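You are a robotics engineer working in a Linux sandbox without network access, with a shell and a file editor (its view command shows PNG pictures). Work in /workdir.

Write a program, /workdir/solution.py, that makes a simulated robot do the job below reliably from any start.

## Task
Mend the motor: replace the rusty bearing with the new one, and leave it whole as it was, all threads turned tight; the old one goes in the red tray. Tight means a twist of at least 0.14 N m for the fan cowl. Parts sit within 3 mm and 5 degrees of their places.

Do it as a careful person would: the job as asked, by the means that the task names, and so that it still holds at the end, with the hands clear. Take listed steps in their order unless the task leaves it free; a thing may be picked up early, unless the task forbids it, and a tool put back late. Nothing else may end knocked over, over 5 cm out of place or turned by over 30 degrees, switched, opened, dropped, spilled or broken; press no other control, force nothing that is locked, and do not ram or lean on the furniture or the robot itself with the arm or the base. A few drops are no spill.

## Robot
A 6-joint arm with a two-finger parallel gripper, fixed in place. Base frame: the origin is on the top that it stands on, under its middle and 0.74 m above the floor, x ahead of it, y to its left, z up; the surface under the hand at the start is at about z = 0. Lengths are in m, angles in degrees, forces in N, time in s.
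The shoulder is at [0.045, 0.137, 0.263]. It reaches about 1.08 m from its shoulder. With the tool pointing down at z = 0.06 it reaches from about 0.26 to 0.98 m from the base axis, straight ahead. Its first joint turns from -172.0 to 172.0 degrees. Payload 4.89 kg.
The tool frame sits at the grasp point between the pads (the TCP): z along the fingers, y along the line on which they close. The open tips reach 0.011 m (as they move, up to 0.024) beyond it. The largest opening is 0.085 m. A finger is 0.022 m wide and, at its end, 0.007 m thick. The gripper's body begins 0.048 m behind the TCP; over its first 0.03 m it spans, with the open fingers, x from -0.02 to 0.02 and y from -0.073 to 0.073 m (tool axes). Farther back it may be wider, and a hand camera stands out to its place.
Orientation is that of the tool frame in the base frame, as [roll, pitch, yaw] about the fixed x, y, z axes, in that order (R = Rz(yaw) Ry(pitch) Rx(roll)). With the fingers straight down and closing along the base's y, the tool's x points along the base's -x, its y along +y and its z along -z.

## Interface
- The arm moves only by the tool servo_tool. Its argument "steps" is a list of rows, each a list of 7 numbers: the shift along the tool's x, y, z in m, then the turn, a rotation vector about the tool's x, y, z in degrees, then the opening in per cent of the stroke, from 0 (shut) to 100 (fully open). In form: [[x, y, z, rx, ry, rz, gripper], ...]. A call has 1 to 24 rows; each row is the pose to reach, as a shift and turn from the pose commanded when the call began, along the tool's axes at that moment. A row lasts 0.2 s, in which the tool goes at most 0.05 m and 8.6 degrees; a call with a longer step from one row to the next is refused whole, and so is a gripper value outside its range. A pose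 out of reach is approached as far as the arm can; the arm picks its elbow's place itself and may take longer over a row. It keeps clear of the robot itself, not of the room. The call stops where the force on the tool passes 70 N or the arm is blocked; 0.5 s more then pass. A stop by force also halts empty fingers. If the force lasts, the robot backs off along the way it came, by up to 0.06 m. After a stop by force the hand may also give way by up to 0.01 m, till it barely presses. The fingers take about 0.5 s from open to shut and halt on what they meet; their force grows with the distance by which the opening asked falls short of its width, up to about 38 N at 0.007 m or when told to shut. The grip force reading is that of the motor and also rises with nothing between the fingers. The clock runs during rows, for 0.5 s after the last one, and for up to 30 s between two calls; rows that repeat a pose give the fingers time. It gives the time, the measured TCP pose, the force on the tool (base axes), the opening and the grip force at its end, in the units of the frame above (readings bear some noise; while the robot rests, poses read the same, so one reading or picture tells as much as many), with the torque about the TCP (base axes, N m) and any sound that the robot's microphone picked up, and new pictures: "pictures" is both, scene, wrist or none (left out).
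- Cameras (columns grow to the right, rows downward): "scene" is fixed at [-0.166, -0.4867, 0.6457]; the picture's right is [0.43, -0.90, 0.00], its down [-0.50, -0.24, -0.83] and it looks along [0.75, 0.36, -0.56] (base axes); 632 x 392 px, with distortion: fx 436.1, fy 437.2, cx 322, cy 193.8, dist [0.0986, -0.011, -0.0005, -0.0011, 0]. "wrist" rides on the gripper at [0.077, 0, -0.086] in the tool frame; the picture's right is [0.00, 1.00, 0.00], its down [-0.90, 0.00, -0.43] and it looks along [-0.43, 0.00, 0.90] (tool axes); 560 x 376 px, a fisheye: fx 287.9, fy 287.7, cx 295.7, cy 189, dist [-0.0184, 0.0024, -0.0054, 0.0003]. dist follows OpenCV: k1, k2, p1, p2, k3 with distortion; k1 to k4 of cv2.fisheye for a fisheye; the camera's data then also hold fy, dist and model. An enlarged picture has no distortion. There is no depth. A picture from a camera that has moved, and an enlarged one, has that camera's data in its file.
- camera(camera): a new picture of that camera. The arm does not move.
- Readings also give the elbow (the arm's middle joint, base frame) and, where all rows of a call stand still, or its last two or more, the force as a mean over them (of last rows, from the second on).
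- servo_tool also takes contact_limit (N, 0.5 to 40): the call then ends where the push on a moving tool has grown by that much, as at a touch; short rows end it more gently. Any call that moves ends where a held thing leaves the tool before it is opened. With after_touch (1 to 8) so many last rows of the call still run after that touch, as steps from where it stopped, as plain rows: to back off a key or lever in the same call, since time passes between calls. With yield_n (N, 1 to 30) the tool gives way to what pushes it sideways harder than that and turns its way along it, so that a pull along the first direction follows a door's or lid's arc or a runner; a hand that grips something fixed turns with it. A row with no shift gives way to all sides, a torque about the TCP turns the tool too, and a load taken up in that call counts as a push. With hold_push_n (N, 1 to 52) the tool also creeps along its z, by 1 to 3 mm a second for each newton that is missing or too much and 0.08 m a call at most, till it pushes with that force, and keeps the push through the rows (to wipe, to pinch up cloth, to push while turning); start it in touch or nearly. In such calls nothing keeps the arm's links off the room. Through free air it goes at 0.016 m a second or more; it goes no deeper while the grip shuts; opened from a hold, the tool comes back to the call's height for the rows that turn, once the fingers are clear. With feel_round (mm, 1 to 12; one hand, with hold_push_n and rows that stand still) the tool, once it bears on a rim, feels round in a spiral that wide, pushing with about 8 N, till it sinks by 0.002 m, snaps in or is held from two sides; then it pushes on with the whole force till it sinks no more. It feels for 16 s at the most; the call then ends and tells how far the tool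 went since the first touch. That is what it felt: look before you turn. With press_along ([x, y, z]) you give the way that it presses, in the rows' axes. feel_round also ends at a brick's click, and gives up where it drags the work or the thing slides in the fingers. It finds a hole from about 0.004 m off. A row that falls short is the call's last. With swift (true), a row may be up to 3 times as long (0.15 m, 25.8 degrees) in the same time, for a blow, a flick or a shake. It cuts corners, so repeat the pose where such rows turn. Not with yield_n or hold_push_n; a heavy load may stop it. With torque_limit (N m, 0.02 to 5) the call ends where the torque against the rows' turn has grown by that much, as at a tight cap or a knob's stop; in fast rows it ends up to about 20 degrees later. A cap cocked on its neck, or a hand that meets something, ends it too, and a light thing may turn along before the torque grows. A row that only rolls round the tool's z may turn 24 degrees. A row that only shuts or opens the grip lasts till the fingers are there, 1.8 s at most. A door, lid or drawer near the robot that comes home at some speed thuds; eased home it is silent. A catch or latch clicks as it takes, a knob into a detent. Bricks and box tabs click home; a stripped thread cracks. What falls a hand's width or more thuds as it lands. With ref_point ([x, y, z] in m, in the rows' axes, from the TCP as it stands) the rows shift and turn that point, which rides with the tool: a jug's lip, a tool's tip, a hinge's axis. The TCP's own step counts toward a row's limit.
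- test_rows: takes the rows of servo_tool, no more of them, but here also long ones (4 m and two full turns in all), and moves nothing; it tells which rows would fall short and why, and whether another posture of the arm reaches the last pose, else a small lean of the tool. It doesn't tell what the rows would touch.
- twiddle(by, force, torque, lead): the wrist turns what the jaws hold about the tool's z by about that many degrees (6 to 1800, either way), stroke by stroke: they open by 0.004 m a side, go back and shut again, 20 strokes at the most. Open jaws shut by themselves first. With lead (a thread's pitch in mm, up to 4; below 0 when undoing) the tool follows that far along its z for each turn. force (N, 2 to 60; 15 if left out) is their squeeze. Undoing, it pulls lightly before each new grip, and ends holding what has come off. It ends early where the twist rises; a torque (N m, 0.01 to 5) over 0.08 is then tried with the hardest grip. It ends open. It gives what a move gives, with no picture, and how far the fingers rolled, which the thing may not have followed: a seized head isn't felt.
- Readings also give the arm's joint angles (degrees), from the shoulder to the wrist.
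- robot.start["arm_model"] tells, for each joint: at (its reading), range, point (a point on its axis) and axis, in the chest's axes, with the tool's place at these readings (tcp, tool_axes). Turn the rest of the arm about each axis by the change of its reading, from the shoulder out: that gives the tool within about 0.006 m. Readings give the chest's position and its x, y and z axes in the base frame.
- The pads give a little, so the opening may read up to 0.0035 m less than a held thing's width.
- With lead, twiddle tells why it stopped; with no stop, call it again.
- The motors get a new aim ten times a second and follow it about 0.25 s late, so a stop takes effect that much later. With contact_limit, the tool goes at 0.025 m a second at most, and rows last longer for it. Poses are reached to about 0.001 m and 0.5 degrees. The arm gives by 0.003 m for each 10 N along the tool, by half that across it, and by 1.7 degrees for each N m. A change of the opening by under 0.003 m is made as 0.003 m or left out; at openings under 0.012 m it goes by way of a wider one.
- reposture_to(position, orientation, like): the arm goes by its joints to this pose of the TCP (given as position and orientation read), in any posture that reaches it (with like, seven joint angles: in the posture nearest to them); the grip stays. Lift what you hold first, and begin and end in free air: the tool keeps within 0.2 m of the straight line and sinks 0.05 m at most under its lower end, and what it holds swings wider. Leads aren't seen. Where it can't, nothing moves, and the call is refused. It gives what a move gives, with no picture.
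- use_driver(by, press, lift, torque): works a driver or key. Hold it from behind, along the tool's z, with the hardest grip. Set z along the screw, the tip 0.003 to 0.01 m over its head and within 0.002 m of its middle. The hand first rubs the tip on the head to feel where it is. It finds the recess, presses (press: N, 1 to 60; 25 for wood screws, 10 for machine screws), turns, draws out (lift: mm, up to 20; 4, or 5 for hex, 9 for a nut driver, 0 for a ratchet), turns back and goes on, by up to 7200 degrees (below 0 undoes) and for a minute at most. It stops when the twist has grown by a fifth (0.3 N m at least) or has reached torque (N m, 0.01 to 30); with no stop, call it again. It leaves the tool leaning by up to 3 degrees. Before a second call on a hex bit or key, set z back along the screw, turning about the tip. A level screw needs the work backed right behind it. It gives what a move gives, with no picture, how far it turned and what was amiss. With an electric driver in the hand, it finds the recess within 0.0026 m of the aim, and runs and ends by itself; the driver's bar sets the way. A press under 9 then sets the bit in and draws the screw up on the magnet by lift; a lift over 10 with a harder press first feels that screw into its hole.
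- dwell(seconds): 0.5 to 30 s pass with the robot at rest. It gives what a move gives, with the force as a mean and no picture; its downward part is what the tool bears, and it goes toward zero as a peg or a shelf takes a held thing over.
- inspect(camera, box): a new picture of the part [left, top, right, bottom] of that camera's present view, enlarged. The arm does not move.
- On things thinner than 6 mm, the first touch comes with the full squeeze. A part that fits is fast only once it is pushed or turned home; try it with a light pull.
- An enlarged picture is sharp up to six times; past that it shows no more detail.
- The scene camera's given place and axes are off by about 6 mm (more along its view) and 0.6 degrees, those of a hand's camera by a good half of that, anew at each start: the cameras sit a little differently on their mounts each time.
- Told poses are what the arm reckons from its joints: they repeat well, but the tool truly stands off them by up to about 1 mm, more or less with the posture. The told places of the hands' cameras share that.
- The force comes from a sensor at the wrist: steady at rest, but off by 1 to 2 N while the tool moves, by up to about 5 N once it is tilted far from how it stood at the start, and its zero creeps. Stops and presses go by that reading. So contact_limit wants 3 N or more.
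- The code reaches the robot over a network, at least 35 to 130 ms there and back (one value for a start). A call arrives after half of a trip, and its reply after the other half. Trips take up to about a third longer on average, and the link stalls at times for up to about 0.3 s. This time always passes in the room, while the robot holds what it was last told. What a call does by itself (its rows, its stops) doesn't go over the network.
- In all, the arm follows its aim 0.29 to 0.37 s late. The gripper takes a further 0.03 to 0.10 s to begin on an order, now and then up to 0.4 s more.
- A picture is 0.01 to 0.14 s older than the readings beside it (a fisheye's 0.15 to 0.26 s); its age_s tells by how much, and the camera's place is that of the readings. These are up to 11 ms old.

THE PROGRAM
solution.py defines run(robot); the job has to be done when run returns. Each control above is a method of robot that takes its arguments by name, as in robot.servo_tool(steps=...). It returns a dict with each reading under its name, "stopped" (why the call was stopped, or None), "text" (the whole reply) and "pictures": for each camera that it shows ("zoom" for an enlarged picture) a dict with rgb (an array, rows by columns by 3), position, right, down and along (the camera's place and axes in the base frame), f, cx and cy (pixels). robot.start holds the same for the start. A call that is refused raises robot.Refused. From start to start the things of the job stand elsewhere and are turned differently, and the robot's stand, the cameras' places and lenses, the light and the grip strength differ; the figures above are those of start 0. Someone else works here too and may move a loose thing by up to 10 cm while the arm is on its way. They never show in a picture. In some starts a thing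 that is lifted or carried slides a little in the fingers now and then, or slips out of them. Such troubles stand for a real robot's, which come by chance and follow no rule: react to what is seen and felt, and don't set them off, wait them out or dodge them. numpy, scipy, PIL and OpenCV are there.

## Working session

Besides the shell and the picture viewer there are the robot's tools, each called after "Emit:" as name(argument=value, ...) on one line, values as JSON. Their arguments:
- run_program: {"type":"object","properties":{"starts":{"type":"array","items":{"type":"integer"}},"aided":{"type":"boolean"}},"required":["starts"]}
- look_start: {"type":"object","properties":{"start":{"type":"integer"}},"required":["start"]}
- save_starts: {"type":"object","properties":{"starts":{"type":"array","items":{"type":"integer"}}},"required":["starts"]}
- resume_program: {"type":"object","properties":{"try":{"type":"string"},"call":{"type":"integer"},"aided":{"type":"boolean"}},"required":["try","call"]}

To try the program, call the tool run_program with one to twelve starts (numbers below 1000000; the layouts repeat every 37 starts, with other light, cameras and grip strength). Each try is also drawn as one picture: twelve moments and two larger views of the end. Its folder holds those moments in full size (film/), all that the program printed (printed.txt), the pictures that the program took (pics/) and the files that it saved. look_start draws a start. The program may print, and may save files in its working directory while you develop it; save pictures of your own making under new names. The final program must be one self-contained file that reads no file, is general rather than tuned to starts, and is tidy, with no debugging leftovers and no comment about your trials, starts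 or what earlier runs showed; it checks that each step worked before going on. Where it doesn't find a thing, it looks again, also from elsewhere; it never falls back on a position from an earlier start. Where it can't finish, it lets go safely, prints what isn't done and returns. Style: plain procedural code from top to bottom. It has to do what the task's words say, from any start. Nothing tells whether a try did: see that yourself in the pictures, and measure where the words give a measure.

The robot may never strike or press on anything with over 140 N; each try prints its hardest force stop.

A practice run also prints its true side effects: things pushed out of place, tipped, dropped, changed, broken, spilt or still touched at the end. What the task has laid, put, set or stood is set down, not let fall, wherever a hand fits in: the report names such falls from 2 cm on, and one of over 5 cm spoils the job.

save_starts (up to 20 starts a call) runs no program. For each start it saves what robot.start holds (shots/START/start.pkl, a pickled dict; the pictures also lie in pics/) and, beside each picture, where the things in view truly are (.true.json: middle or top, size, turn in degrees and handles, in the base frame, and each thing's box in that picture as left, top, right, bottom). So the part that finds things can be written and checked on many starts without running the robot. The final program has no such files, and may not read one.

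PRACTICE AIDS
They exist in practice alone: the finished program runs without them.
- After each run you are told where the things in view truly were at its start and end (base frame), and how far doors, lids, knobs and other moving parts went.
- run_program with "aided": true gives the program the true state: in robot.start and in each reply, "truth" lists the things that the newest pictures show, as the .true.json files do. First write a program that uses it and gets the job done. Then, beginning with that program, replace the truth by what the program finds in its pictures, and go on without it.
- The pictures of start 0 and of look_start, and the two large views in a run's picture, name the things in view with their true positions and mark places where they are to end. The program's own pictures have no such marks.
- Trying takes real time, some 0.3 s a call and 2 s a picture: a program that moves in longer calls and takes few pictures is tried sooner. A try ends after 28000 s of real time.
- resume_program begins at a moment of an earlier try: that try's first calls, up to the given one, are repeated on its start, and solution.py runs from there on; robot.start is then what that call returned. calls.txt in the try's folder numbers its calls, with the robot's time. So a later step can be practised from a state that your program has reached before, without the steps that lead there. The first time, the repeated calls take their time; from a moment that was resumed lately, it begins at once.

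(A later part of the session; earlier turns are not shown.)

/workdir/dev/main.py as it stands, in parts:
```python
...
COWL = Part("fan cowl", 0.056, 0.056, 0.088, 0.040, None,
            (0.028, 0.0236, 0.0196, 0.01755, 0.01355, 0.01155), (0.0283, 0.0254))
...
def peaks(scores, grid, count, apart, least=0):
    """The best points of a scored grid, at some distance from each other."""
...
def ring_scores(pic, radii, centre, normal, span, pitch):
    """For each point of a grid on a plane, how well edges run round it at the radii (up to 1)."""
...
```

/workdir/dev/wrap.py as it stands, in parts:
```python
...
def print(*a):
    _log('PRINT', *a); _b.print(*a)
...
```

```bash
cd /workdir; for r in runs/073_* runs/065_*; do echo $r $(grep -o "leant on something, up to [0-9]* N" $r/log.txt | sort | uniq -c | tr '\n' ';'); done; grep "leant" runs/073_start3705/log.txt runs/073_start59/log.txt runs/073_start114/log.txt | cut -c1-330
```

```text
runs/073_start114 1 leant on something, up to 4 N; 2 leant on something, up to 5 N;
runs/073_start124
runs/073_start151 1 leant on something, up to 4 N; 1 leant on something, up to 5 N;
runs/073_start156
runs/073_start190 1 leant on something, up to 4 N;
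runs/073_start27
runs/073_start3705 1 leant on something, up to 4 N; 1 leant on something, up to 5 N;
runs/073_start59 1 leant on something, up to 5 N; 1 leant on something, up to 6 N;
runs/073_start60
runs/073_start69 1 leant on something, up to 5 N; 1 leant on something, up to 7 N;
runs/073_start70
runs/073_start72 1 leant on something, up to 4 N;
runs/065_start114 1 leant on something, up to 5 N;
runs/065_start122
runs/065_start124
runs/065_start149
runs/065_start151 1 leant on something, up to 5 N; 1 leant on something, up to 7 N;
runs/065_start152
runs/065_start156
runs/065_start162
runs/065_start190
runs/065_start59
runs/065_start60
runs/065_start62
runs/073_start3705/log.txt:41 search_bench>look_around>go_over t=119.8 p=[0.7248, -0.2739, 0.0716] o=[-179.7, -0.2, -90.3] F=[-0.3, -0.1, 0.6] Mz=0.02 w=0.0853 j6=-122.8 j1=-33.1 j2=45.3 the upper arm leant on something, up to 5 N
runs/073_start3705/log.txt:85 park>set_down>lower t=269.1 p=[0.7241, -0.4306, 0.0238] o=[-180.0, -0.1, -90.3] F=[0.3, -0.2, 1.2] Mz=0.02 w=0.0461 j6=-132.3 j1=-42.7 j2=57.6 the upper arm leant on something, up to 4 N | stopped in row 18: the force on the tool changed by as much as was asked; the commanded pose now lies on the ro
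runs/073_start59/log.txt:69 park>set_down>lower t=202.5 p=[0.7503, -0.3252, 0.0239] o=[-179.9, 0.0, -90.6] F=[-0.2, 1.0, 1.2] Mz=0.01 w=0.046 j6=-124.8 j1=-35.4 j2=54.3 the upper arm leant on something, up to 6 N | stopped in row 18: the force on the tool changed by as much as was asked; the commanded pose now lies on the row's 
runs/073_start59/log.txt:91 park>set_down>go_over t=246.8 p=[0.7785, -0.4088, 0.0537] o=[179.8, -0.1, -71.5] F=[-0.3, 0.3, 0.4] Mz=0.03 w=0.0499 j6=-147.4 j1=-38.9 j2=59.9 the upper arm leant on something, up to 5 N
runs/073_start114/log.txt:68 park>set_down>lower t=217.0 p=[0.6813, -0.4332, 0.0243] o=[179.9, 0.0, -114.5] F=[0.9, -0.2, 1.0] Mz=0.01 w=0.046 j6=-110.5 j1=-45.1 j2=53.7 the upper arm leant on something, up to 5 N | stopped in row 17: the force on the tool changed by as much as was asked; the commanded pose now lies on the row's
runs/073_start114/log.txt:94 park>set_down>go_over t=266.6 p=[0.6072, -0.4867, 0.0535] o=[179.8, 0.1, -144.2] F=[0.8, -0.4, -0.5] Mz=0.01 w=0.0499 j6=-88.0 j1=-52.2 j2=48.4 the upper arm leant on something, up to 5 N
runs/073_start114/log.txt:95 park>set_down>lower t=270.8 p=[0.6073, -0.4866, 0.0235] o=[179.8, 0.1, -144.2] F=[0.8, -0.5, -0.3] Mz=0.01 w=0.0499 j6=-88.0 j1=-52.2 j2=51.1 the upper arm leant on something, up to 4 N | stopped in row 18: the force on the tool changed by as much as was asked; the commanded pose now lies on the row'
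```

View /workdir/runs/073_start3705/film.png

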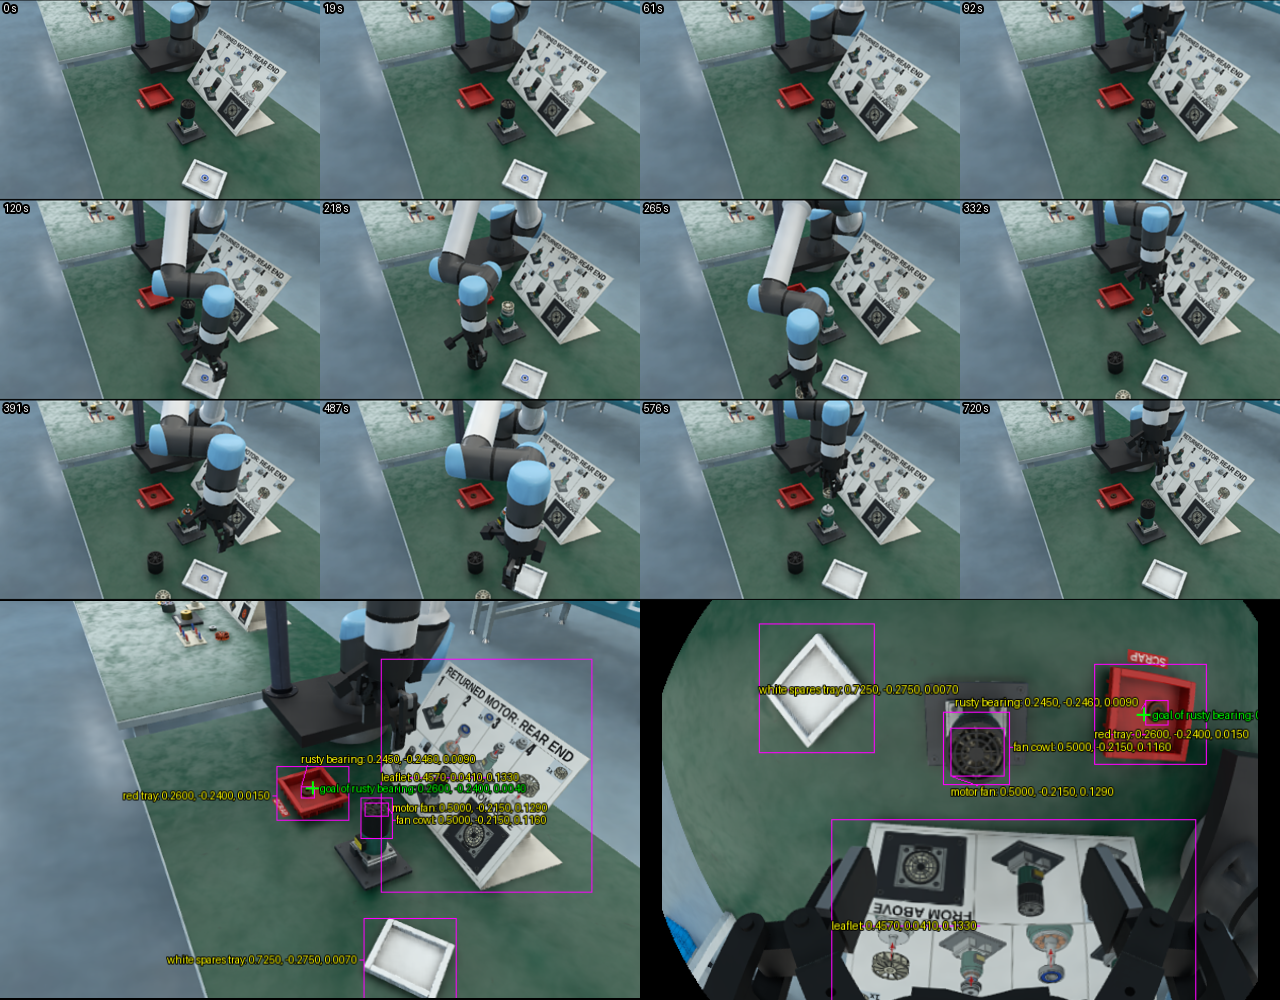

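```bash
cd /workdir; cp dev/main.py dev/main_v9.py; cp dev/main.py solution.py; python -m pyflakes solution.py 2>&1 | head; awk 'length>120' solution.py | wc -l; grep -n "truth\|open(" solution.py | head; cat runs/069_start7000/printed.txt
```

```text
python3.13: No module named pyflakes
0
end shield: it is not between the fingers
The motor is mended and the rusty bearing lies in the red tray.
```

Emit:
run_program(starts=[8000,8001,8002,8003,8004,8005,8006,8007,8008,8009,8010,8011])

```text
start 8000: the program ran to its end; ended at 642 s after 277 calls; force stops 0; side effects: none; picture: runs/074_start8000/film.png
truly, at the start (base frame, m): new bearing middle [0.616, -0.207, 0.009], turned -9.0 degrees; motor fan middle [0.45, -0.215, 0.129], turned 0.0 degrees; fan cowl middle [0.45, -0.215, 0.116], turned 0.0 degrees; red tray top [0.21, -0.24, 0.004], turned 0.0 degrees; leaflet middle [0.465, 0.039, 0.133], turned -3.0 degrees; white spares tray middle [0.616, -0.207, 0.007], turned -9.0 degrees; red tray middle [0.21, -0.24, 0.015], turned 0.0 degrees
truly, at the end (base frame, m): motor fan middle [0.45, -0.215, 0.129], turned 0.0 degrees; fan cowl middle [0.45, -0.215, 0.116], turned -1.0 degrees; rusty bearing middle [0.193, -0.243, 0.009], turned -80.0 degrees; red tray top [0.21, -0.24, 0.004], turned 0.0 degrees; leaflet middle [0.465, 0.039, 0.133], turned -3.0 degrees; white spares tray middle [0.616, -0.207, 0.007], turned -9.0 degrees; red tray middle [0.21, -0.24, 0.015], turned 0.0 degrees
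The motor is mended and the rusty bearing lies in the red tray.

start 8001: the program ran to its end; ended at 639 s after 272 calls; force stops 0; side effects: none; picture: runs/074_start8001/film.png
truly, at the start (base frame, m): new bearing middle [0.77, -0.136, 0.009], turned -22.0 degrees; motor fan middle [0.6, -0.165, 0.129], turned 0.0 degrees; fan cowl middle [0.6, -0.165, 0.116], turned 0.0 degrees; red tray top [0.36, -0.19, 0.004], turned 0.0 degrees; red tray middle [0.36, -0.19, 0.015], turned 0.0 degrees
truly, at the end (base frame, m): motor fan middle [0.6, -0.165, 0.129], turned 0.0 degrees; fan cowl middle [0.6, -0.165, 0.116], turned 3.0 degrees; rusty bearing middle [0.361, -0.189, 0.009], turned 0.0 degrees; red tray top [0.36, -0.19, 0.004], turned 0.0 degrees; leaflet middle [0.534, 0.099, 0.133], turned -4.0 degrees; white spares tray middle [0.77, -0.136, 0.007], turned -22.0 degrees; red tray middle [0.36, -0.19, 0.015], turned 0.0 degrees
The motor is mended and the rusty bearing lies in the red tray.

start 8002: the program ran to its end; ended at 638 s after 282 calls; force stops 0; side effects: none; picture: runs/074_start8002/film.png
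truly, at the start (base frame, m): new bearing middle [0.773, -0.119, 0.009], turned 12.0 degrees; motor fan middle [0.6, -0.165, 0.129], turned 0.0 degrees; fan cowl middle [0.6, -0.165, 0.116], turned 0.0 degrees; red tray top [0.36, -0.19, 0.004], turned 0.0 degrees; red tray middle [0.36, -0.19, 0.015], turned 0.0 degrees
truly, at the end (base frame, m): motor fan middle [0.6, -0.165, 0.129], turned 0.0 degrees; fan cowl middle [0.6, -0.165, 0.116], turned -1.0 degrees; rusty bearing middle [0.36, -0.191, 0.009], turned 0.0 degrees; red tray top [0.36, -0.19, 0.004], turned 0.0 degrees; leaflet middle [0.535, 0.067, 0.133], turned 2.0 degrees; white spares tray middle [0.773, -0.119, 0.007], turned 12.0 degrees; red tray middle [0.36, -0.19, 0.015], turned 0.0 degrees
The motor is mended and the rusty bearing lies in the red tray.

start 8003: the program ran to its end; ended at 695 s after 310 calls; force stops 0; side effects: none; picture: runs/074_start8003/film.png
truly, at the start (base frame, m): new bearing middle [0.396, -0.328, 0.009], turned -166.0 degrees; motor fan middle [0.55, -0.285, 0.129], turned -180.0 degrees; fan cowl middle [0.55, -0.285, 0.116], turned -180.0 degrees; red tray top [0.79, -0.26, 0.004], turned -180.0 degrees; white spares tray middle [0.396, -0.328, 0.007], turned -166.0 degrees; leaflet middle [0.577, -0.519, 0.133], turned 179.0 degrees
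truly, at the end (base frame, m): motor fan middle [0.55, -0.285, 0.129], turned -175.0 degrees; fan cowl middle [0.55, -0.285, 0.116], turned 2.0 degrees; rusty bearing middle [0.793, -0.258, 0.009], turned -161.0 degrees; red tray top [0.79, -0.26, 0.004], turned -180.0 degrees; leaflet middle [0.577, -0.519, 0.133], turned 179.0 degrees; white spares tray middle [0.396, -0.328, 0.007], turned -166.0 degrees; red tray middle [0.79, -0.26, 0.015], turned -180.0 degrees
rusty bearing: it slipped out of the fingers
end shield: it slipped out of the fingers
The motor is mended and the rusty bearing lies in the red tray.

start 8004: the program ran to its end; ended at 686 s after 298 calls; force stops 0; side effects: none; picture: runs/074_start8004/film.png
truly, at the start (base frame, m): new bearing middle [0.718, -0.225, 0.009], turned -12.0 degrees; motor fan middle [0.55, -0.115, 0.129], turned 0.0 degrees; fan cowl middle [0.55, -0.115, 0.116], turned 0.0 degrees; red tray top [0.31, -0.14, 0.004], turned 0.0 degrees
truly, at the end (base frame, m): motor fan middle [0.55, -0.115, 0.129], turned 5.0 degrees; fan cowl middle [0.55, -0.115, 0.116], turned 2.0 degrees; rusty bearing middle [0.305, -0.135, 0.009], turned -117.0 degrees; red tray top [0.31, -0.14, 0.004], turned 0.0 degrees; leaflet middle [0.598, 0.111, 0.133], turned 19.0 degrees; white spares tray middle [0.718, -0.225, 0.007], turned -12.0 degrees; red tray middle [0.31, -0.14, 0.015], turned 0.0 degrees
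fan: it slipped out of the fingers
The motor is mended and the rusty bearing lies in the red tray.

start 8005: the program ran to its end; ended at 922 s after 348 calls; force stops 0; side effects: none; picture: runs/074_start8005/film.png
truly, at the start (base frame, m): new bearing middle [0.692, -0.305, 0.009], turned 17.0 degrees; motor fan middle [0.5, -0.215, 0.129], turned 0.0 degrees; fan cowl middle [0.5, -0.215, 0.116], turned 0.0 degrees; red tray top [0.26, -0.24, 0.004], turned 0.0 degrees; white spares tray middle [0.692, -0.305, 0.007], turned 17.0 degrees; leaflet middle [0.553, 0.084, 0.133], turned -13.0 degrees
truly, at the end (base frame, m): motor fan middle [0.5, -0.215, 0.129], turned 0.0 degrees; fan cowl middle [0.5, -0.215, 0.116], turned -6.0 degrees; rusty bearing middle [0.256, -0.234, 0.009], turned -140.0 degrees; red tray top [0.26, -0.24, 0.004], turned 0.0 degrees; white spares tray middle [0.692, -0.305, 0.007], turned 17.0 degrees; leaflet middle [0.553, 0.084, 0.133], turned -13.0 degrees; red tray middle [0.26, -0.24, 0.015], turned 0.0 degrees
The motor is mended and the rusty bearing lies in the red tray.

start 8006: the program ran to its end; ended at 694 s after 288 calls; force stops 0; side effects: none; picture: runs/074_start8006/film.png
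truly, at the start (base frame, m): new bearing middle [0.33, -0.68, 0.009], turned -31.0 degrees; motor fan middle [0.272, -0.435, 0.129], turned -45.0 degrees; fan cowl middle [0.272, -0.435, 0.116], turned -45.0 degrees; red tray top [0.085, -0.283, 0.004], turned -45.0 degrees; leaflet middle [0.487, -0.347, 0.133], turned -52.0 degrees
truly, at the end (base frame, m): motor fan middle [0.272, -0.435, 0.129], turned -45.0 degrees; fan cowl middle [0.272, -0.435, 0.116], turned -47.0 degrees; rusty bearing middle [0.084, -0.274, 0.009], turned -159.0 degrees; red tray top [0.085, -0.283, 0.004], turned -45.0 degrees; leaflet middle [0.487, -0.347, 0.133], turned -52.0 degrees; red tray middle [0.085, -0.283, 0.015], turned -45.0 degrees; white spares tray middle [0.33, -0.68, 0.007], turned -31.0 degrees
The motor is mended and the rusty bearing lies in the red tray.

start 8007: the program ran to its end; ended at 811 s after 353 calls; force stops 0; side effects: none; picture: runs/074_start8007/film.png
truly, at the start (base frame, m): new bearing middle [0.346, -0.33, 0.009], turned -142.0 degrees; motor fan middle [0.55, -0.285, 0.129], turned -180.0 degrees; fan cowl middle [0.55, -0.285, 0.116], turned -180.0 degrees; red tray top [0.79, -0.26, 0.004], turned -180.0 degrees; white spares tray middle [0.346, -0.33, 0.007], turned -142.0 degrees
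truly, at the end (base frame, m): motor fan middle [0.55, -0.285, 0.129], turned 154.0 degrees; fan cowl middle [0.55, -0.285, 0.116], turned -1.0 degrees; rusty bearing middle [0.787, -0.259, 0.009], turned -180.0 degrees; red tray top [0.79, -0.26, 0.004], turned 180.0 degrees; white spares tray middle [0.347, -0.33, 0.007], turned -142.0 degrees; leaflet middle [0.67, -0.562, 0.133], turned -166.0 degrees; red tray middle [0.79, -0.26, 0.015], turned 180.0 degrees
end shield: it slipped out of the fingers
end shield: it had to be stood up first
fan: it slipped out of the fingers
The motor is mended and the rusty bearing lies in the red tray.

start 8008: the program ran to its end; ended at 660 s after 276 calls; force stops 0; side effects: none; picture: runs/074_start8008/film.png
truly, at the start (base frame, m): new bearing middle [0.31, -0.278, 0.009], turned -173.0 degrees; motor fan middle [0.55, -0.285, 0.129], turned -180.0 degrees; fan cowl middle [0.55, -0.285, 0.116], turned -180.0 degrees; red tray top [0.79, -0.26, 0.004], turned -180.0 degrees; leaflet middle [0.424, -0.485, 0.133], turned -179.0 degrees; white spares tray middle [0.31, -0.278, 0.007], turned -173.0 degrees
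truly, at the end (base frame, m): motor fan middle [0.55, -0.285, 0.129], turned -180.0 degrees; fan cowl middle [0.55, -0.285, 0.116], turned 2.0 degrees; rusty bearing middle [0.788, -0.257, 0.009], turned -178.0 degrees; red tray top [0.79, -0.26, 0.004], turned 180.0 degrees; leaflet middle [0.424, -0.485, 0.133], turned -179.0 degrees; red tray middle [0.79, -0.26, 0.015], turned 180.0 degrees; white spares tray middle [0.31, -0.278, 0.007], turned -173.0 degrees
The motor is mended and the rusty bearing lies in the red tray.

start 8009: the program ran to its end; ended at 671 s after 297 calls; force stops 0; side effects: none; picture: runs/074_start8009/film.png
truly, at the start (base frame, m): new bearing middle [0.728, -0.209, 0.009], turned 16.0 degrees; motor fan middle [0.55, -0.165, 0.129], turned 0.0 degrees; fan cowl middle [0.55, -0.165, 0.116], turned 0.0 degrees; red tray top [0.31, -0.19, 0.004], turned 0.0 degrees; leaflet middle [0.589, 0.04, 0.133], turned 17.0 degrees; white spares tray middle [0.728, -0.209, 0.007], turned 16.0 degrees
truly, at the end (base frame, m): motor fan middle [0.55, -0.165, 0.129], turned 0.0 degrees; fan cowl middle [0.55, -0.165, 0.116], turned -2.0 degrees; rusty bearing middle [0.303, -0.193, 0.009], turned -131.0 degrees; red tray top [0.31, -0.19, 0.004], turned 0.0 degrees; leaflet middle [0.589, 0.04, 0.133], turned 17.0 degrees; white spares tray middle [0.727, -0.209, 0.007], turned 16.0 degrees; red tray middle [0.31, -0.19, 0.015], turned 0.0 degrees
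end shield: it is not between the fingers
The motor is mended and the rusty bearing lies in the red tray.

start 8010: the program ran to its end; ended at 666 s after 287 calls; force stops 0; side effects: none; picture: runs/074_start8010/film.png
truly, at the start (base frame, m): new bearing middle [0.459, -0.659, 0.009], turned -22.0 degrees; motor fan middle [0.343, -0.435, 0.129], turned -45.0 degrees; fan cowl middle [0.343, -0.435, 0.116], turned -45.0 degrees; red tray top [0.156, -0.283, 0.004], turned -45.0 degrees
truly, at the end (base frame, m): motor fan middle [0.343, -0.435, 0.129], turned -45.0 degrees; fan cowl middle [0.343, -0.435, 0.116], turned -44.0 degrees; rusty bearing middle [0.153, -0.276, 0.009], turned -168.0 degrees; red tray top [0.156, -0.283, 0.004], turned -45.0 degrees; leaflet middle [0.609, -0.353, 0.133], turned -37.0 degrees; red tray middle [0.156, -0.283, 0.015], turned -45.0 degrees; white spares tray middle [0.459, -0.659, 0.007], turned -22.0 degrees
The motor is mended and the rusty bearing lies in the red tray.

start 8011: the program ran to its end; ended at 666 s after 296 calls; force stops 0; side effects: none; picture: runs/074_start8011/film.png
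truly, at the start (base frame, m): new bearing middle [0.788, -0.229, 0.009], turned 4.0 degrees; motor fan middle [0.6, -0.065, 0.129], turned 0.0 degrees; fan cowl middle [0.6, -0.065, 0.116], turned 0.0 degrees; red tray top [0.36, -0.09, 0.004], turned 0.0 degrees
truly, at the end (base frame, m): motor fan middle [0.6, -0.065, 0.129], turned 0.0 degrees; fan cowl middle [0.6, -0.065, 0.116], turned 4.0 degrees; rusty bearing middle [0.354, -0.083, 0.009], turned -109.0 degrees; red tray top [0.36, -0.09, 0.004], turned 0.0 degrees; leaflet middle [0.559, 0.121, 0.133], turned -9.0 degrees; red tray middle [0.36, -0.09, 0.015], turned 0.0 degrees; white spares tray middle [0.788, -0.229, 0.007], turned 4.0 degrees
The motor is mended and the rusty bearing lies in the red tray.
```

View /workdir/runs/074_start8005/film.png

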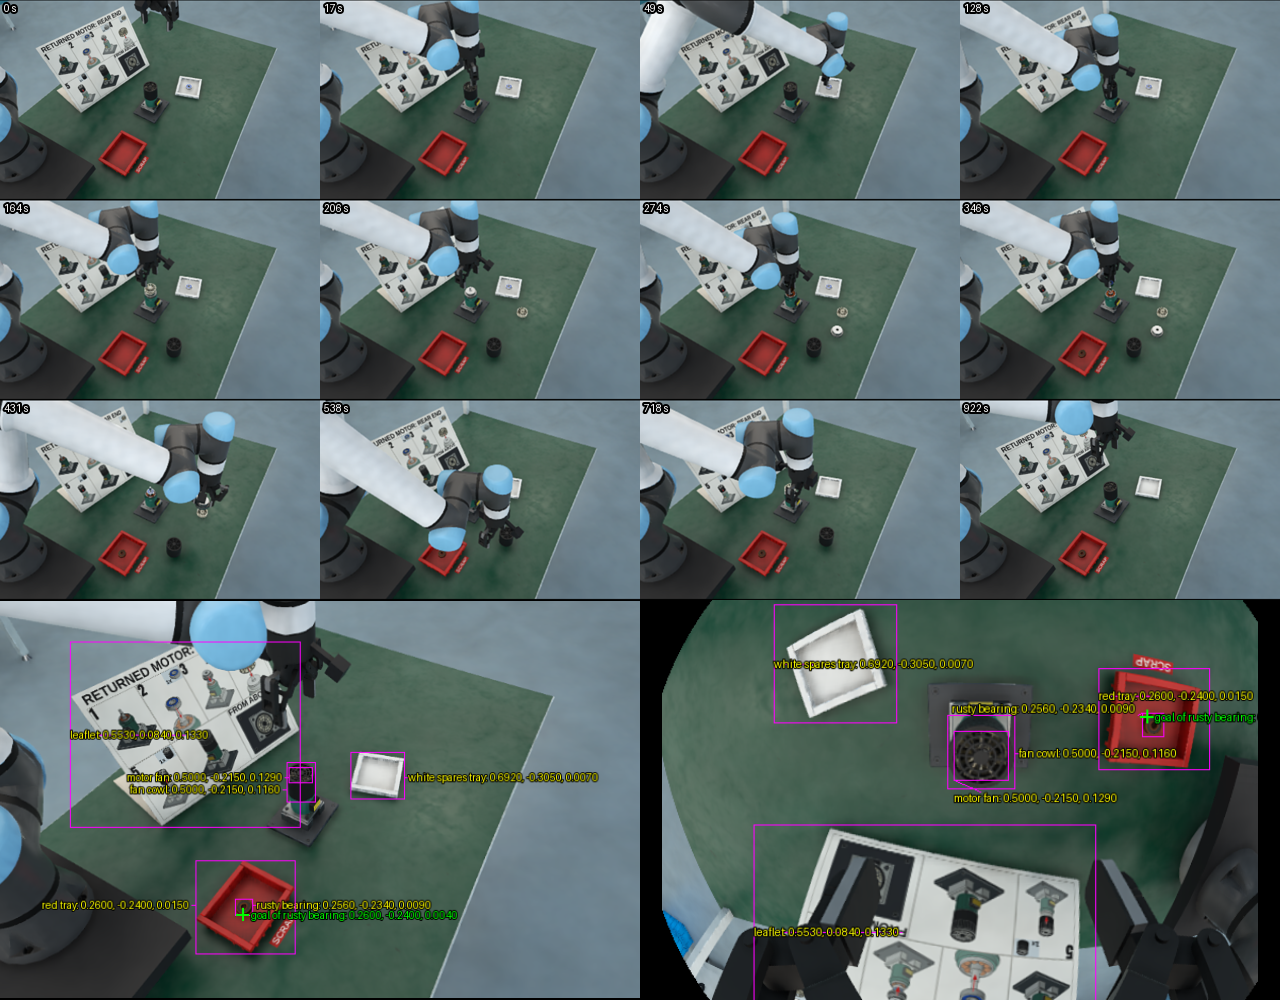

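```bash
cd /workdir; awk '{printf "%s:%s:%s ", $1,$2,substr($4,1,4)}' runs/074_start8005/calls.txt | fold -w 220; echo; echo; awk '{printf "%s:%s:%s ", $1,$2,substr($4,1,4)}' runs/074_start8009/calls.txt | fold -w 220; echo; ls runs/074_start8009/pics | grep png | tr '\n' ' '
```

```text
1:0.1:came 2:2.0:serv 3:5.2:serv 4:10.3:serv 5:10.4:insp 6:12.3:serv 7:12.3:insp 8:16.8:serv 9:16.8:insp 10:21.1:serv 11:21.1:insp 12:23.1:serv 13:23.2:came 14:27.6:serv 15:27.6:came 16:31.8:serv 17:31.9:came 18:37.0:ser
v 19:40.1:serv 20:40.2:came 21:40.4:insp 22:42.8:serv 23:49.4:serv 24:49.5:insp 25:50.8:serv 26:53.3:serv 27:55.7:serv 28:57.0:serv 29:57.1:insp 30:58.5:serv 31:59.8:serv 32:62.2:serv 33:65.7:serv 34:65.8:insp 35:67.6:se
rv 36:127.7:twid 37:131.2:serv 38:132.5:serv 39:136.0:serv 40:136.1:came 41:138.8:serv 42:145.6:serv 43:149.6:serv 44:151.1:serv 45:153.0:serv 46:153.1:insp 47:154.7:serv 48:156.8:serv 49:159.1:serv 50:160.8:serv 51:160.
9:insp 52:162.5:serv 53:163.8:serv 54:165.1:serv 55:168.7:serv 56:168.8:insp 57:170.9:serv 58:172.5:serv 59:174.0:serv 60:176.1:serv 61:177.6:serv 62:181.1:serv 63:181.2:came 64:183.3:serv 65:190.7:serv 66:194.8:serv 67:
196.3:serv 68:198.0:serv 69:198.1:insp 70:199.7:serv 71:202.2:serv 72:204.5:serv 73:206.4:serv 74:206.5:insp 75:208.1:serv 76:209.4:serv 77:211.6:serv 78:215.1:serv 79:215.2:insp 80:216.7:serv 81:218.2:serv 82:219.8:serv
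 83:221.3:serv 84:224.4:serv 85:225.9:serv 86:229.4:serv 87:229.5:came 88:232.7:serv 89:240.0:serv 90:244.2:serv 91:245.7:serv 92:247.4:serv 93:247.5:insp 94:249.1:serv 95:251.6:serv 96:254.7:serv 97:256.6:serv 98:256.7:
insp 99:258.3:serv 100:259.6:serv 101:261.4:serv 102:264.9:serv 103:265.0:insp 104:266.5:serv 105:268.1:serv 106:269.6:serv 107:271.1:serv 108:272.6:serv 109:274.1:serv 110:275.7:serv 111:278.2:serv 112:279.7:serv 113:28
3.0:serv 114:283.1:came 115:287.7:serv 116:289.4:serv 117:296.6:serv 118:300.3:serv 119:301.9:serv 120:303.4:serv 121:306.1:serv 122:307.8:serv 123:312.3:serv 124:312.4:came 125:312.5:insp 126:314.3:serv 127:317.7:serv 1
28:319.1:serv 129:319.1:came 130:319.4:insp 131:320.8:serv 132:327.3:serv 133:327.4:insp 134:329.0:serv 135:330.3:serv 136:333.8:serv 137:333.9:insp 138:335.7:serv 139:338.8:serv 140:342.1:serv 141:344.3:serv 142:344.4:i
nsp 143:345.8:serv 144:349.4:serv 145:358.5:serv 146:360.1:serv 147:361.5:serv 148:363.0:serv 149:365.5:serv 150:367.1:serv 151:368.6:serv 152:370.1:serv 153:371.6:serv 154:373.1:serv 155:374.6:serv 156:376.2:serv 157:37
7.7:serv 158:379.2:serv 159:380.7:serv 160:382.2:serv 161:383.8:serv 162:385.3:serv 163:386.8:serv 164:388.3:serv 165:390.4:serv 166:392.1:serv 167:394.1:serv 168:395.4:serv 169:395.5:insp 170:396.8:serv 171:398.2:serv 1
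72:400.5:serv 173:400.6:came 174:400.8:insp 175:401.0:insp 176:402.4:serv 177:408.7:serv 178:408.8:insp 179:410.4:serv 180:413.0:serv 181:416.1:serv 182:422.9:serv 183:426.4:serv 184:426.5:insp 185:428.3:serv 186:431.4:s
erv 187:434.9:serv 188:437.2:serv 189:437.2:insp 190:438.6:serv 191:443.8:serv 192:445.3:serv 193:446.8:serv 194:448.5:serv 195:451.6:serv 196:453.1:serv 197:454.6:serv 198:456.2:serv 199:457.7:serv 200:459.2:serv 201:46
0.9:serv 202:462.9:serv 203:464.2:serv 204:464.2:insp 205:465.6:serv 206:467.0:serv 207:469.3:serv 208:469.4:came 209:469.6:insp 210:471.0:serv 211:477.6:serv 212:477.6:insp 213:479.2:serv 214:480.6:serv 215:481.9:serv 2
16:485.4:serv 217:485.5:insp 218:487.1:serv 219:490.2:serv 220:493.7:serv 221:496.0:serv 222:496.1:insp 223:497.4:serv 224:500.0:serv 225:506.9:serv 226:508.4:serv 227:509.8:serv 228:511.5:serv 229:513.3:serv 230:514.9:s
erv 231:516.4:serv 232:517.9:serv 233:519.5:serv 234:521.0:serv 235:522.5:serv 236:524.4:serv 237:525.7:serv 238:525.8:insp 239:527.2:serv 240:528.5:serv 241:530.9:serv 242:530.9:came 243:531.2:insp 244:532.6:serv 245:53
7.5:serv 246:537.6:insp 247:539.8:serv 248:542.3:serv 249:542.4:came 250:542.7:insp 251:547.1:serv 252:547.2:came 253:551.6:serv 254:551.6:came 255:557.0:serv 256:559.9:serv 257:560.0:came 258:564.3:serv 259:564.4:came 2
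60:569.0:serv 261:569.0:came 262:574.4:serv 263:576.1:serv 264:576.2:came 265:580.8:serv 266:580.9:came 267:585.2:serv 268:585.3:came 269:590.7:serv 270:594.4:serv 271:594.5:came 272:598.8:serv 273:600.1:serv 274:600.2:c
ame 275:604.3:serv 276:604.4:came 277:604.6:test 278:606.5:serv 279:606.6:insp 280:617.4:test 281:622.5:serv 282:623.8:serv 283:623.9:insp 284:634.0:test 285:636.4:serv 286:636.4:insp 287:647.0:test 288:649.3:serv 289:65
0.6:serv 290:650.7:insp 291:661.5:test 292:663.6:serv 293:663.7:insp 294:672.7:test 295:677.8:serv 296:682.3:serv 297:682.4:insp 298:691.6:test 299:693.9:serv 300:694.0:insp 301:705.3:test 302:707.6:serv 303:707.7:insp 3
04:718.1:test 305:720.4:serv 306:720.5:insp 307:731.3:test 308:733.6:serv 309:733.7:insp 310:745.0:test 311:747.3:serv 312:747.4:insp 313:757.9:test 314:760.2:serv 315:760.3:insp 316:770.0:test 317:775.1:serv 318:779.9:s
erv 319:781.2:serv 320:781.3:insp 321:812.6:serv 322:817.7:serv 323:822.4:serv 324:828.6:serv 325:832.1:serv 326:832.2:insp 327:833.8:serv 328:836.7:serv 329:840.0:serv 330:841.6:serv 331:841.7:insp 332:843.1:serv 333:84
8.2:serv 334:849.4:serv 335:900.7:twid 336:902.7:serv 337:904.0:serv 338:905.5:serv 339:906.8:serv 340:909.0:serv 341:913.8:serv 342:915.1:serv 343:915.2:insp 344:916.6:serv 345:918.9:serv 346:919.0:came 347:919.1:insp 3
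48:921.5:serv 

1:0.1:came 2:1.9:serv 3:6.3:serv 4:11.4:serv 5:11.5:insp 6:12.9:serv 7:18.4:serv 8:18.6:insp 9:22.7:serv 10:22.8:insp 11:27.2:serv 12:27.3:insp 13:29.3:serv 14:29.4:came 15:33.5:serv 16:33.6:came 17:37.9:serv 18:38.0:cam
e 19:43.1:serv 20:46.0:serv 21:46.1:came 22:46.4:insp 23:47.8:serv 24:49.9:serv 25:56.4:serv 26:56.5:insp 27:57.9:serv 28:60.4:serv 29:62.4:serv 30:63.8:serv 31:63.9:insp 32:65.3:serv 33:66.6:serv 34:68.9:serv 35:72.4:se
rv 36:72.5:insp 37:74.7:serv 38:133.2:twid 39:136.6:serv 40:137.9:serv 41:141.4:serv 42:141.5:came 43:144.0:serv 44:150.7:serv 45:154.7:serv 46:156.2:serv 47:158.1:serv 48:158.2:insp 49:159.8:serv 50:161.9:serv 51:164.2:
serv 52:165.8:serv 53:165.9:insp 54:167.5:serv 55:168.8:serv 56:170.1:serv 57:173.6:serv 58:173.7:insp 59:175.2:serv 60:176.7:serv 61:178.2:serv 62:179.7:serv 63:181.8:serv 64:183.3:serv 65:186.8:serv 66:186.9:came 67:18
9.2:serv 68:196.5:serv 69:200.7:serv 70:202.3:serv 71:204.0:serv 72:204.1:insp 73:205.7:serv 74:208.2:serv 75:210.4:serv 76:212.3:serv 77:212.4:insp 78:214.0:serv 79:215.3:serv 80:217.5:serv 81:221.1:serv 82:221.2:insp 8
3:222.9:serv 84:224.4:serv 85:225.9:serv 86:227.4:serv 87:230.4:serv 88:231.9:serv 89:235.4:serv 90:235.6:came 91:236.9:serv 92:244.2:serv 93:248.6:serv 94:250.1:serv 95:252.0:serv 96:252.2:insp 97:253.8:serv 98:256.3:se
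rv 99:258.6:serv 100:260.5:serv 101:260.6:insp 102:262.1:serv 103:263.4:serv 104:265.2:serv 105:268.7:serv 106:268.8:insp 107:270.3:serv 108:271.8:serv 109:273.3:serv 110:274.8:serv 111:276.3:serv 112:277.8:serv 113:279.
3:serv 114:281.8:serv 115:283.3:serv 116:286.8:serv 117:286.9:came 118:291.2:serv 119:292.9:serv 120:300.0:serv 121:303.7:serv 122:305.2:serv 123:306.7:serv 124:309.4:serv 125:311.1:serv 126:315.6:serv 127:315.7:came 128
:315.8:insp 129:317.3:serv 130:320.4:serv 131:320.5:came 132:320.8:insp 133:322.2:serv 134:328.7:serv 135:328.8:insp 136:330.3:serv 137:331.6:serv 138:335.1:serv 139:335.2:insp 140:336.7:serv 141:339.8:serv 142:342.9:ser
v 143:345.1:serv 144:345.2:insp 145:346.6:serv 146:350.2:serv 147:357.4:serv 148:359.0:serv 149:360.3:serv 150:361.8:serv 151:364.4:serv 152:365.9:serv 153:367.4:serv 154:368.9:serv 155:370.4:serv 156:371.9:serv 157:373.
4:serv 158:374.9:serv 159:376.4:serv 160:377.9:serv 161:379.4:serv 162:380.9:serv 163:382.3:serv 164:383.8:serv 165:385.3:serv 166:387.5:serv 167:389.2:serv 168:391.1:serv 169:392.4:serv 170:392.5:insp 171:393.9:serv 172
:395.1:serv 173:397.4:serv 174:397.5:came 175:397.8:insp 176:397.9:insp 177:399.3:serv 178:405.7:serv 179:405.8:insp 180:407.3:serv 181:408.6:serv 182:410.1:serv 183:413.6:serv 184:413.7:insp 185:415.0:serv 186:416.5:ser
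v 187:421.4:serv 188:422.7:serv 189:424.0:serv 190:424.1:came 191:424.4:insp 192:424.5:insp 193:426.2:serv 194:432.5:serv 195:432.6:insp 196:434.2:serv 197:436.6:serv 198:438.9:serv 199:445.7:serv 200:449.2:serv 201:449.
3:insp 202:451.0:serv 203:454.1:serv 204:457.8:serv 205:460.1:serv 206:460.2:insp 207:461.6:serv 208:466.1:serv 209:473.1:serv 210:474.6:serv 211:476.1:serv 212:477.8:serv 213:480.9:serv 214:482.4:serv 215:483.9:serv 216
:485.3:serv 217:486.8:serv 218:488.3:serv 219:489.9:serv 220:491.4:serv 221:493.2:serv 222:494.9:serv 223:496.6:serv 224:497.9:serv 225:498.0:insp 226:499.4:serv 227:500.7:serv 228:502.9:serv 229:503.1:came 230:503.4:ins
p 231:504.7:serv 232:511.2:serv 233:511.3:insp 234:512.9:serv 235:514.2:serv 236:515.5:serv 237:519.0:serv 238:519.1:insp 239:520.6:serv 240:523.7:serv 241:527.2:serv 242:529.4:serv 243:529.5:insp 244:530.9:serv 245:533.
4:serv 246:539.6:serv 247:541.1:serv 248:542.4:serv 249:544.0:serv 250:545.9:serv 251:547.4:serv 252:548.9:serv 253:550.4:serv 254:551.9:serv 255:553.3:serv 256:554.8:serv 257:556.3:serv 258:558.2:serv 259:559.7:serv 260
:561.4:serv 261:562.7:serv 262:562.8:insp 263:564.1:serv 264:565.4:serv 265:567.7:serv 266:567.8:came 267:568.1:insp 268:569.5:serv 269:574.4:serv 270:574.6:insp 271:576.0:serv 272:577.3:serv 273:579.6:serv 274:583.1:ser
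v 275:583.2:insp 276:584.8:serv 277:587.6:serv 278:591.1:serv 279:592.7:serv 280:592.8:insp 281:594.2:serv 282:599.3:serv 283:600.5:serv 284:651.1:twid 285:652.6:serv 286:653.9:serv 287:655.4:serv 288:656.7:serv 289:658.
8:serv 290:663.5:serv 291:664.8:serv 292:664.9:insp 293:666.3:serv 294:668.6:serv 295:668.7:came 296:668.8:insp 297:671.2:serv 
000_scene.png 000_wrist.png 001_scene.png 007_zoom.png 011_zoom.png 013_zoom.png 016_zoom.png 018_wrist.png 021_wrist.png 023_wrist.png 027_wrist.png 028_zoom.png 034_zoom.png 040_zoom.png 046_zoom.png 055_wrist.png 062_zoom.png 068_zoom.png 074_zoom.png 083_wrist.png 091_zoom.png 097_zoom.png 102_zoom.png 111_wrist.png 119_zoom.png 124_zoom.png 130_zoom.png 142_wrist.png 154_wrist.png 155_zoom.png 158_wrist.png 159_zoom.png 163_zoom.png 167_zoom.png 172_zoom.png 201_zoom.png 205_wrist.png 206_zoom.png 207_zoom.png 211_zoom.png 216_zoom.png 222_wrist.png 223_zoom.png 224_zoom.png 228_zoom.png 234_zoom.png 240_zoom.png 260_zoom.png 264_wrist.png 265_zoom.png 269_zoom.png 274_zoom.png 279_zoom.png 299_zoom.png 303_wrist.png 304_zoom.png 308_zoom.png 313_zoom.png 318_zoom.png 332_zoom.png 335_wrist.png 336_zoom.png 
```

```bash
cd /workdir; ls runs/074_start8005/pics | grep png | tr '\n' ' '; python - <<'EOF'
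import cv2,glob,numpy as np
def row(run,names):
    ims=[]
    for n in names:
        im=cv2.imread(f'/workdir/runs/{run}/pics/{n}.png'); im=cv2.resize(im,(int(im.shape[1]*300/im.shape[0]),300)); cv2.putText(im,n,(4,16),0,0.55,(0,255,255),1); ims.append(im)
    r=np.hstack(ims); return np.pad(r,((0,0),(0,max(0,1700-r.shape[1])),(0,0)))[:,:1700]
fs=sorted(f.split('/')[-1][:-4] for f in glob.glob('/workdir/runs/074_start8005/pics/*.png'))
w=[i for i,f in enumerate(fs) if int(f[:3])>=275][0]
cv2.imwrite('/workdir/dev/o.png',np.vstack([row('074_start8005',fs[w:w+5]),row('074_start8009',['205_wrist','211_zoom','216_zoom','228_zoom','234_zoom'])]))
EOF
```

```text
000_scene.png 000_wrist.png 001_scene.png 007_zoom.png 009_zoom.png 012_zoom.png 014_zoom.png 017_wrist.png 019_wrist.png 022_wrist.png 026_wrist.png 027_zoom.png 032_zoom.png 038_zoom.png 044_zoom.png 053_wrist.png 060_zoom.png 066_zoom.png 072_zoom.png 080_wrist.png 088_zoom.png 094_zoom.png 099_zoom.png 108_wrist.png 116_zoom.png 121_zoom.png 127_zoom.png 139_wrist.png 151_wrist.png 152_zoom.png 156_wrist.png 157_zoom.png 161_zoom.png 165_zoom.png 170_zoom.png 200_zoom.png 204_wrist.png 205_zoom.png 206_zoom.png 210_zoom.png 216_zoom.png 222_zoom.png 238_zoom.png 242_wrist.png 243_zoom.png 246_zoom.png 252_zoom.png 257_zoom.png 274_zoom.png 278_wrist.png 279_zoom.png 283_zoom.png 286_wrist.png 287_zoom.png 289_wrist.png 291_wrist.png 294_wrist.png 296_wrist.png 299_wrist.png 302_wrist.png 304_wrist.png 306_wrist.png 309_wrist.png 313_wrist.png 315_wrist.png 318_zoom.png 322_zoom.png 326_zoom.png 330_zoom.png 333_zoom.png 338_zoom.png 341_zoom.png 344_zoom.png 348_zoom.png 351_zoom.png 354_zoom.png 358_zoom.png 363_zoom.png 370_zoom.png 375_zoom.png 388_zoom.png 391_wrist.png 392_zoom.png 
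```

View /workdir/dev/o.png

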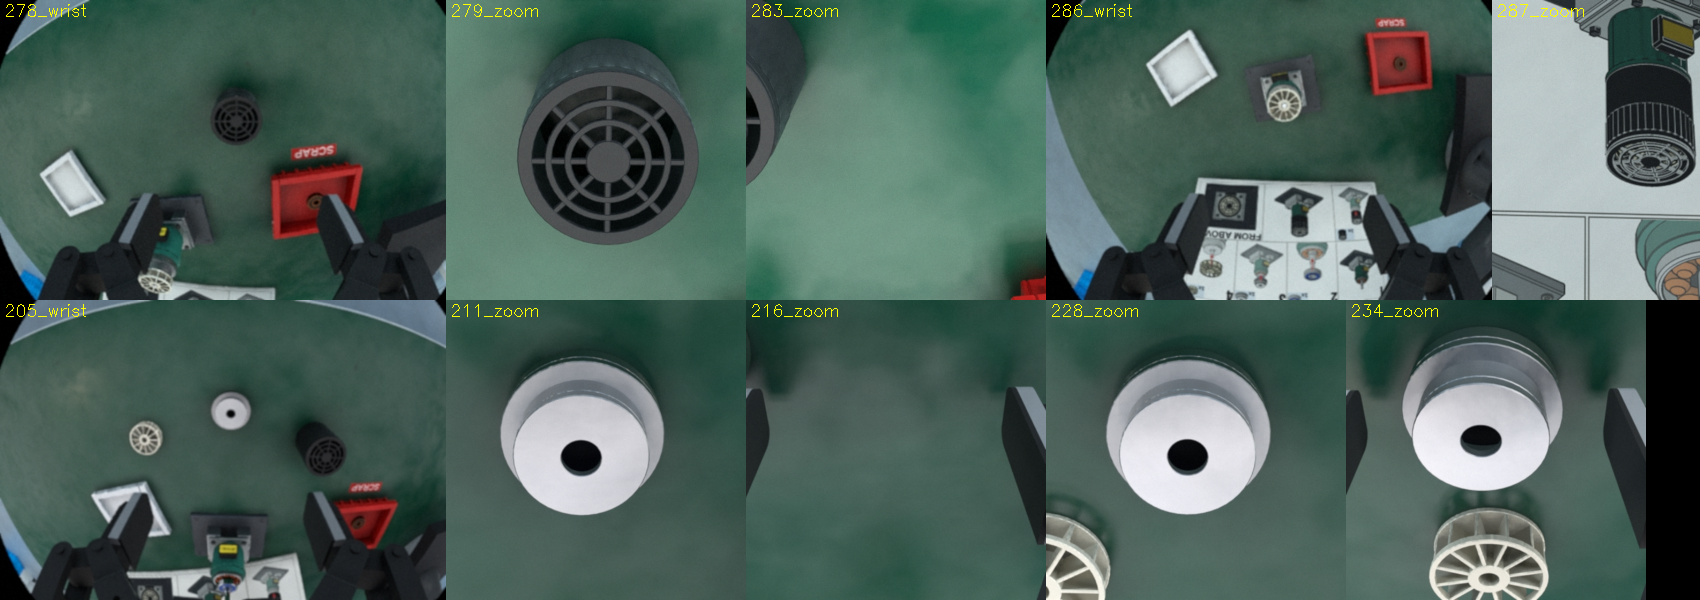

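```bash
cd /workdir/dev; cat ../runs/074_start8005/pics/289_wrist.json | head -c 900; echo; cat > t35.py <<'EOF'
import json,cv2,numpy as np,main as M
def load(run,n):
    j=json.load(open(f'/workdir/runs/{run}/pics/{n}.json')); p={k:(np.array(v) if isinstance(v,list) else v) for k,v in j.items()}
    p['rgb']=cv2.imread(f'/workdir/runs/{run}/pics/{n}.png')[...,::-1].copy(); return p
if __name__=='__main__':
  ims=[]
  for n in ['278','286','289','291','294','296','299','302','304','306']:
    p=load('074_start8005',n+'_wrist'); c=np.array([*p['position'][:2],0.058])
    s,g=M.ring_scores(p,M.COWL.rings,c,M.UP,0.33,0.001)
    out=[]
    for pt in M.peaks(s,g,4,0.02,0):
        out.append((pt[:2].round(3).tolist(),round(float(s[np.linalg.norm(g-pt,axis=-1)<1e-6][0]),2)))
    print(n,out); im=cv2.resize(p['rgb'][...,::-1],(380,255)); cv2.putText(im,n,(4,16),0,0.55,(0,255,255),1); ims.append(im)
  cv2.imwrite('o.png',np.vstack([np.hstack(ims[:5]),np.hstack(ims[5:])]))
EOF
python t35.py
```

```text
{"position": [0.4433, -0.1627, 0.4449], "right": [0.6663, 0.7458, -0.0007], "down": [0.6727, -0.6006, 0.4322], "along": [0.3219, -0.2884, -0.9019], "f": 287.9, "cx": 295.7, "cy": 189.0, "fy": 287.7, "dist": [-0.0184, 0.0024, -0.0054, 0.0003], "model": "fisheye", "age_s": 0.193}
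278 [([0.364, -0.395], 0.6), ([0.309, -0.228], 0.22), ([0.272, -0.267], 0.22), ([0.53, -0.15], 0.16)]
286 [([0.66, -0.001], 0.3), ([0.501, -0.213], 0.27), ([0.492, 0.022], 0.26), ([0.676, 0.012], 0.25)]
289 [([0.675, 0.004], 0.32), ([0.5, -0.216], 0.29), ([0.536, 0.091], 0.25), ([0.657, -0.006], 0.25)]
291 [([0.515, 0.089], 0.28), ([0.5, -0.214], 0.28), ([0.289, -0.228], 0.24), ([0.453, -0.384], 0.21)]
294 [([0.478, -0.416], 0.27), ([0.426, -0.413], 0.25), ([0.433, -0.149], 0.24), ([0.492, -0.244], 0.2)]
296 [([0.67, -0.341], 0.15), ([0.735, -0.321], 0.13), ([0.662, -0.29], 0.13), ([0.719, -0.265], 0.12)]
299 [([0.669, -0.005], 0.26), ([0.554, -0.006], 0.23), ([0.524, -0.223], 0.2), ([0.491, -0.404], 0.2)]
302 [([0.251, -0.249], 0.24), ([0.433, -0.411], 0.23), ([0.39, -0.419], 0.22), ([0.483, -0.219], 0.2)]
304 [([0.259, -0.239], 0.21), ([0.441, -0.417], 0.21), ([0.486, -0.224], 0.21), ([0.4, -0.398], 0.2)]
306 [([0.264, -0.251], 0.23), ([0.486, -0.23], 0.18), ([0.228, -0.228], 0.16), ([0.227, -0.286], 0.16)]
```

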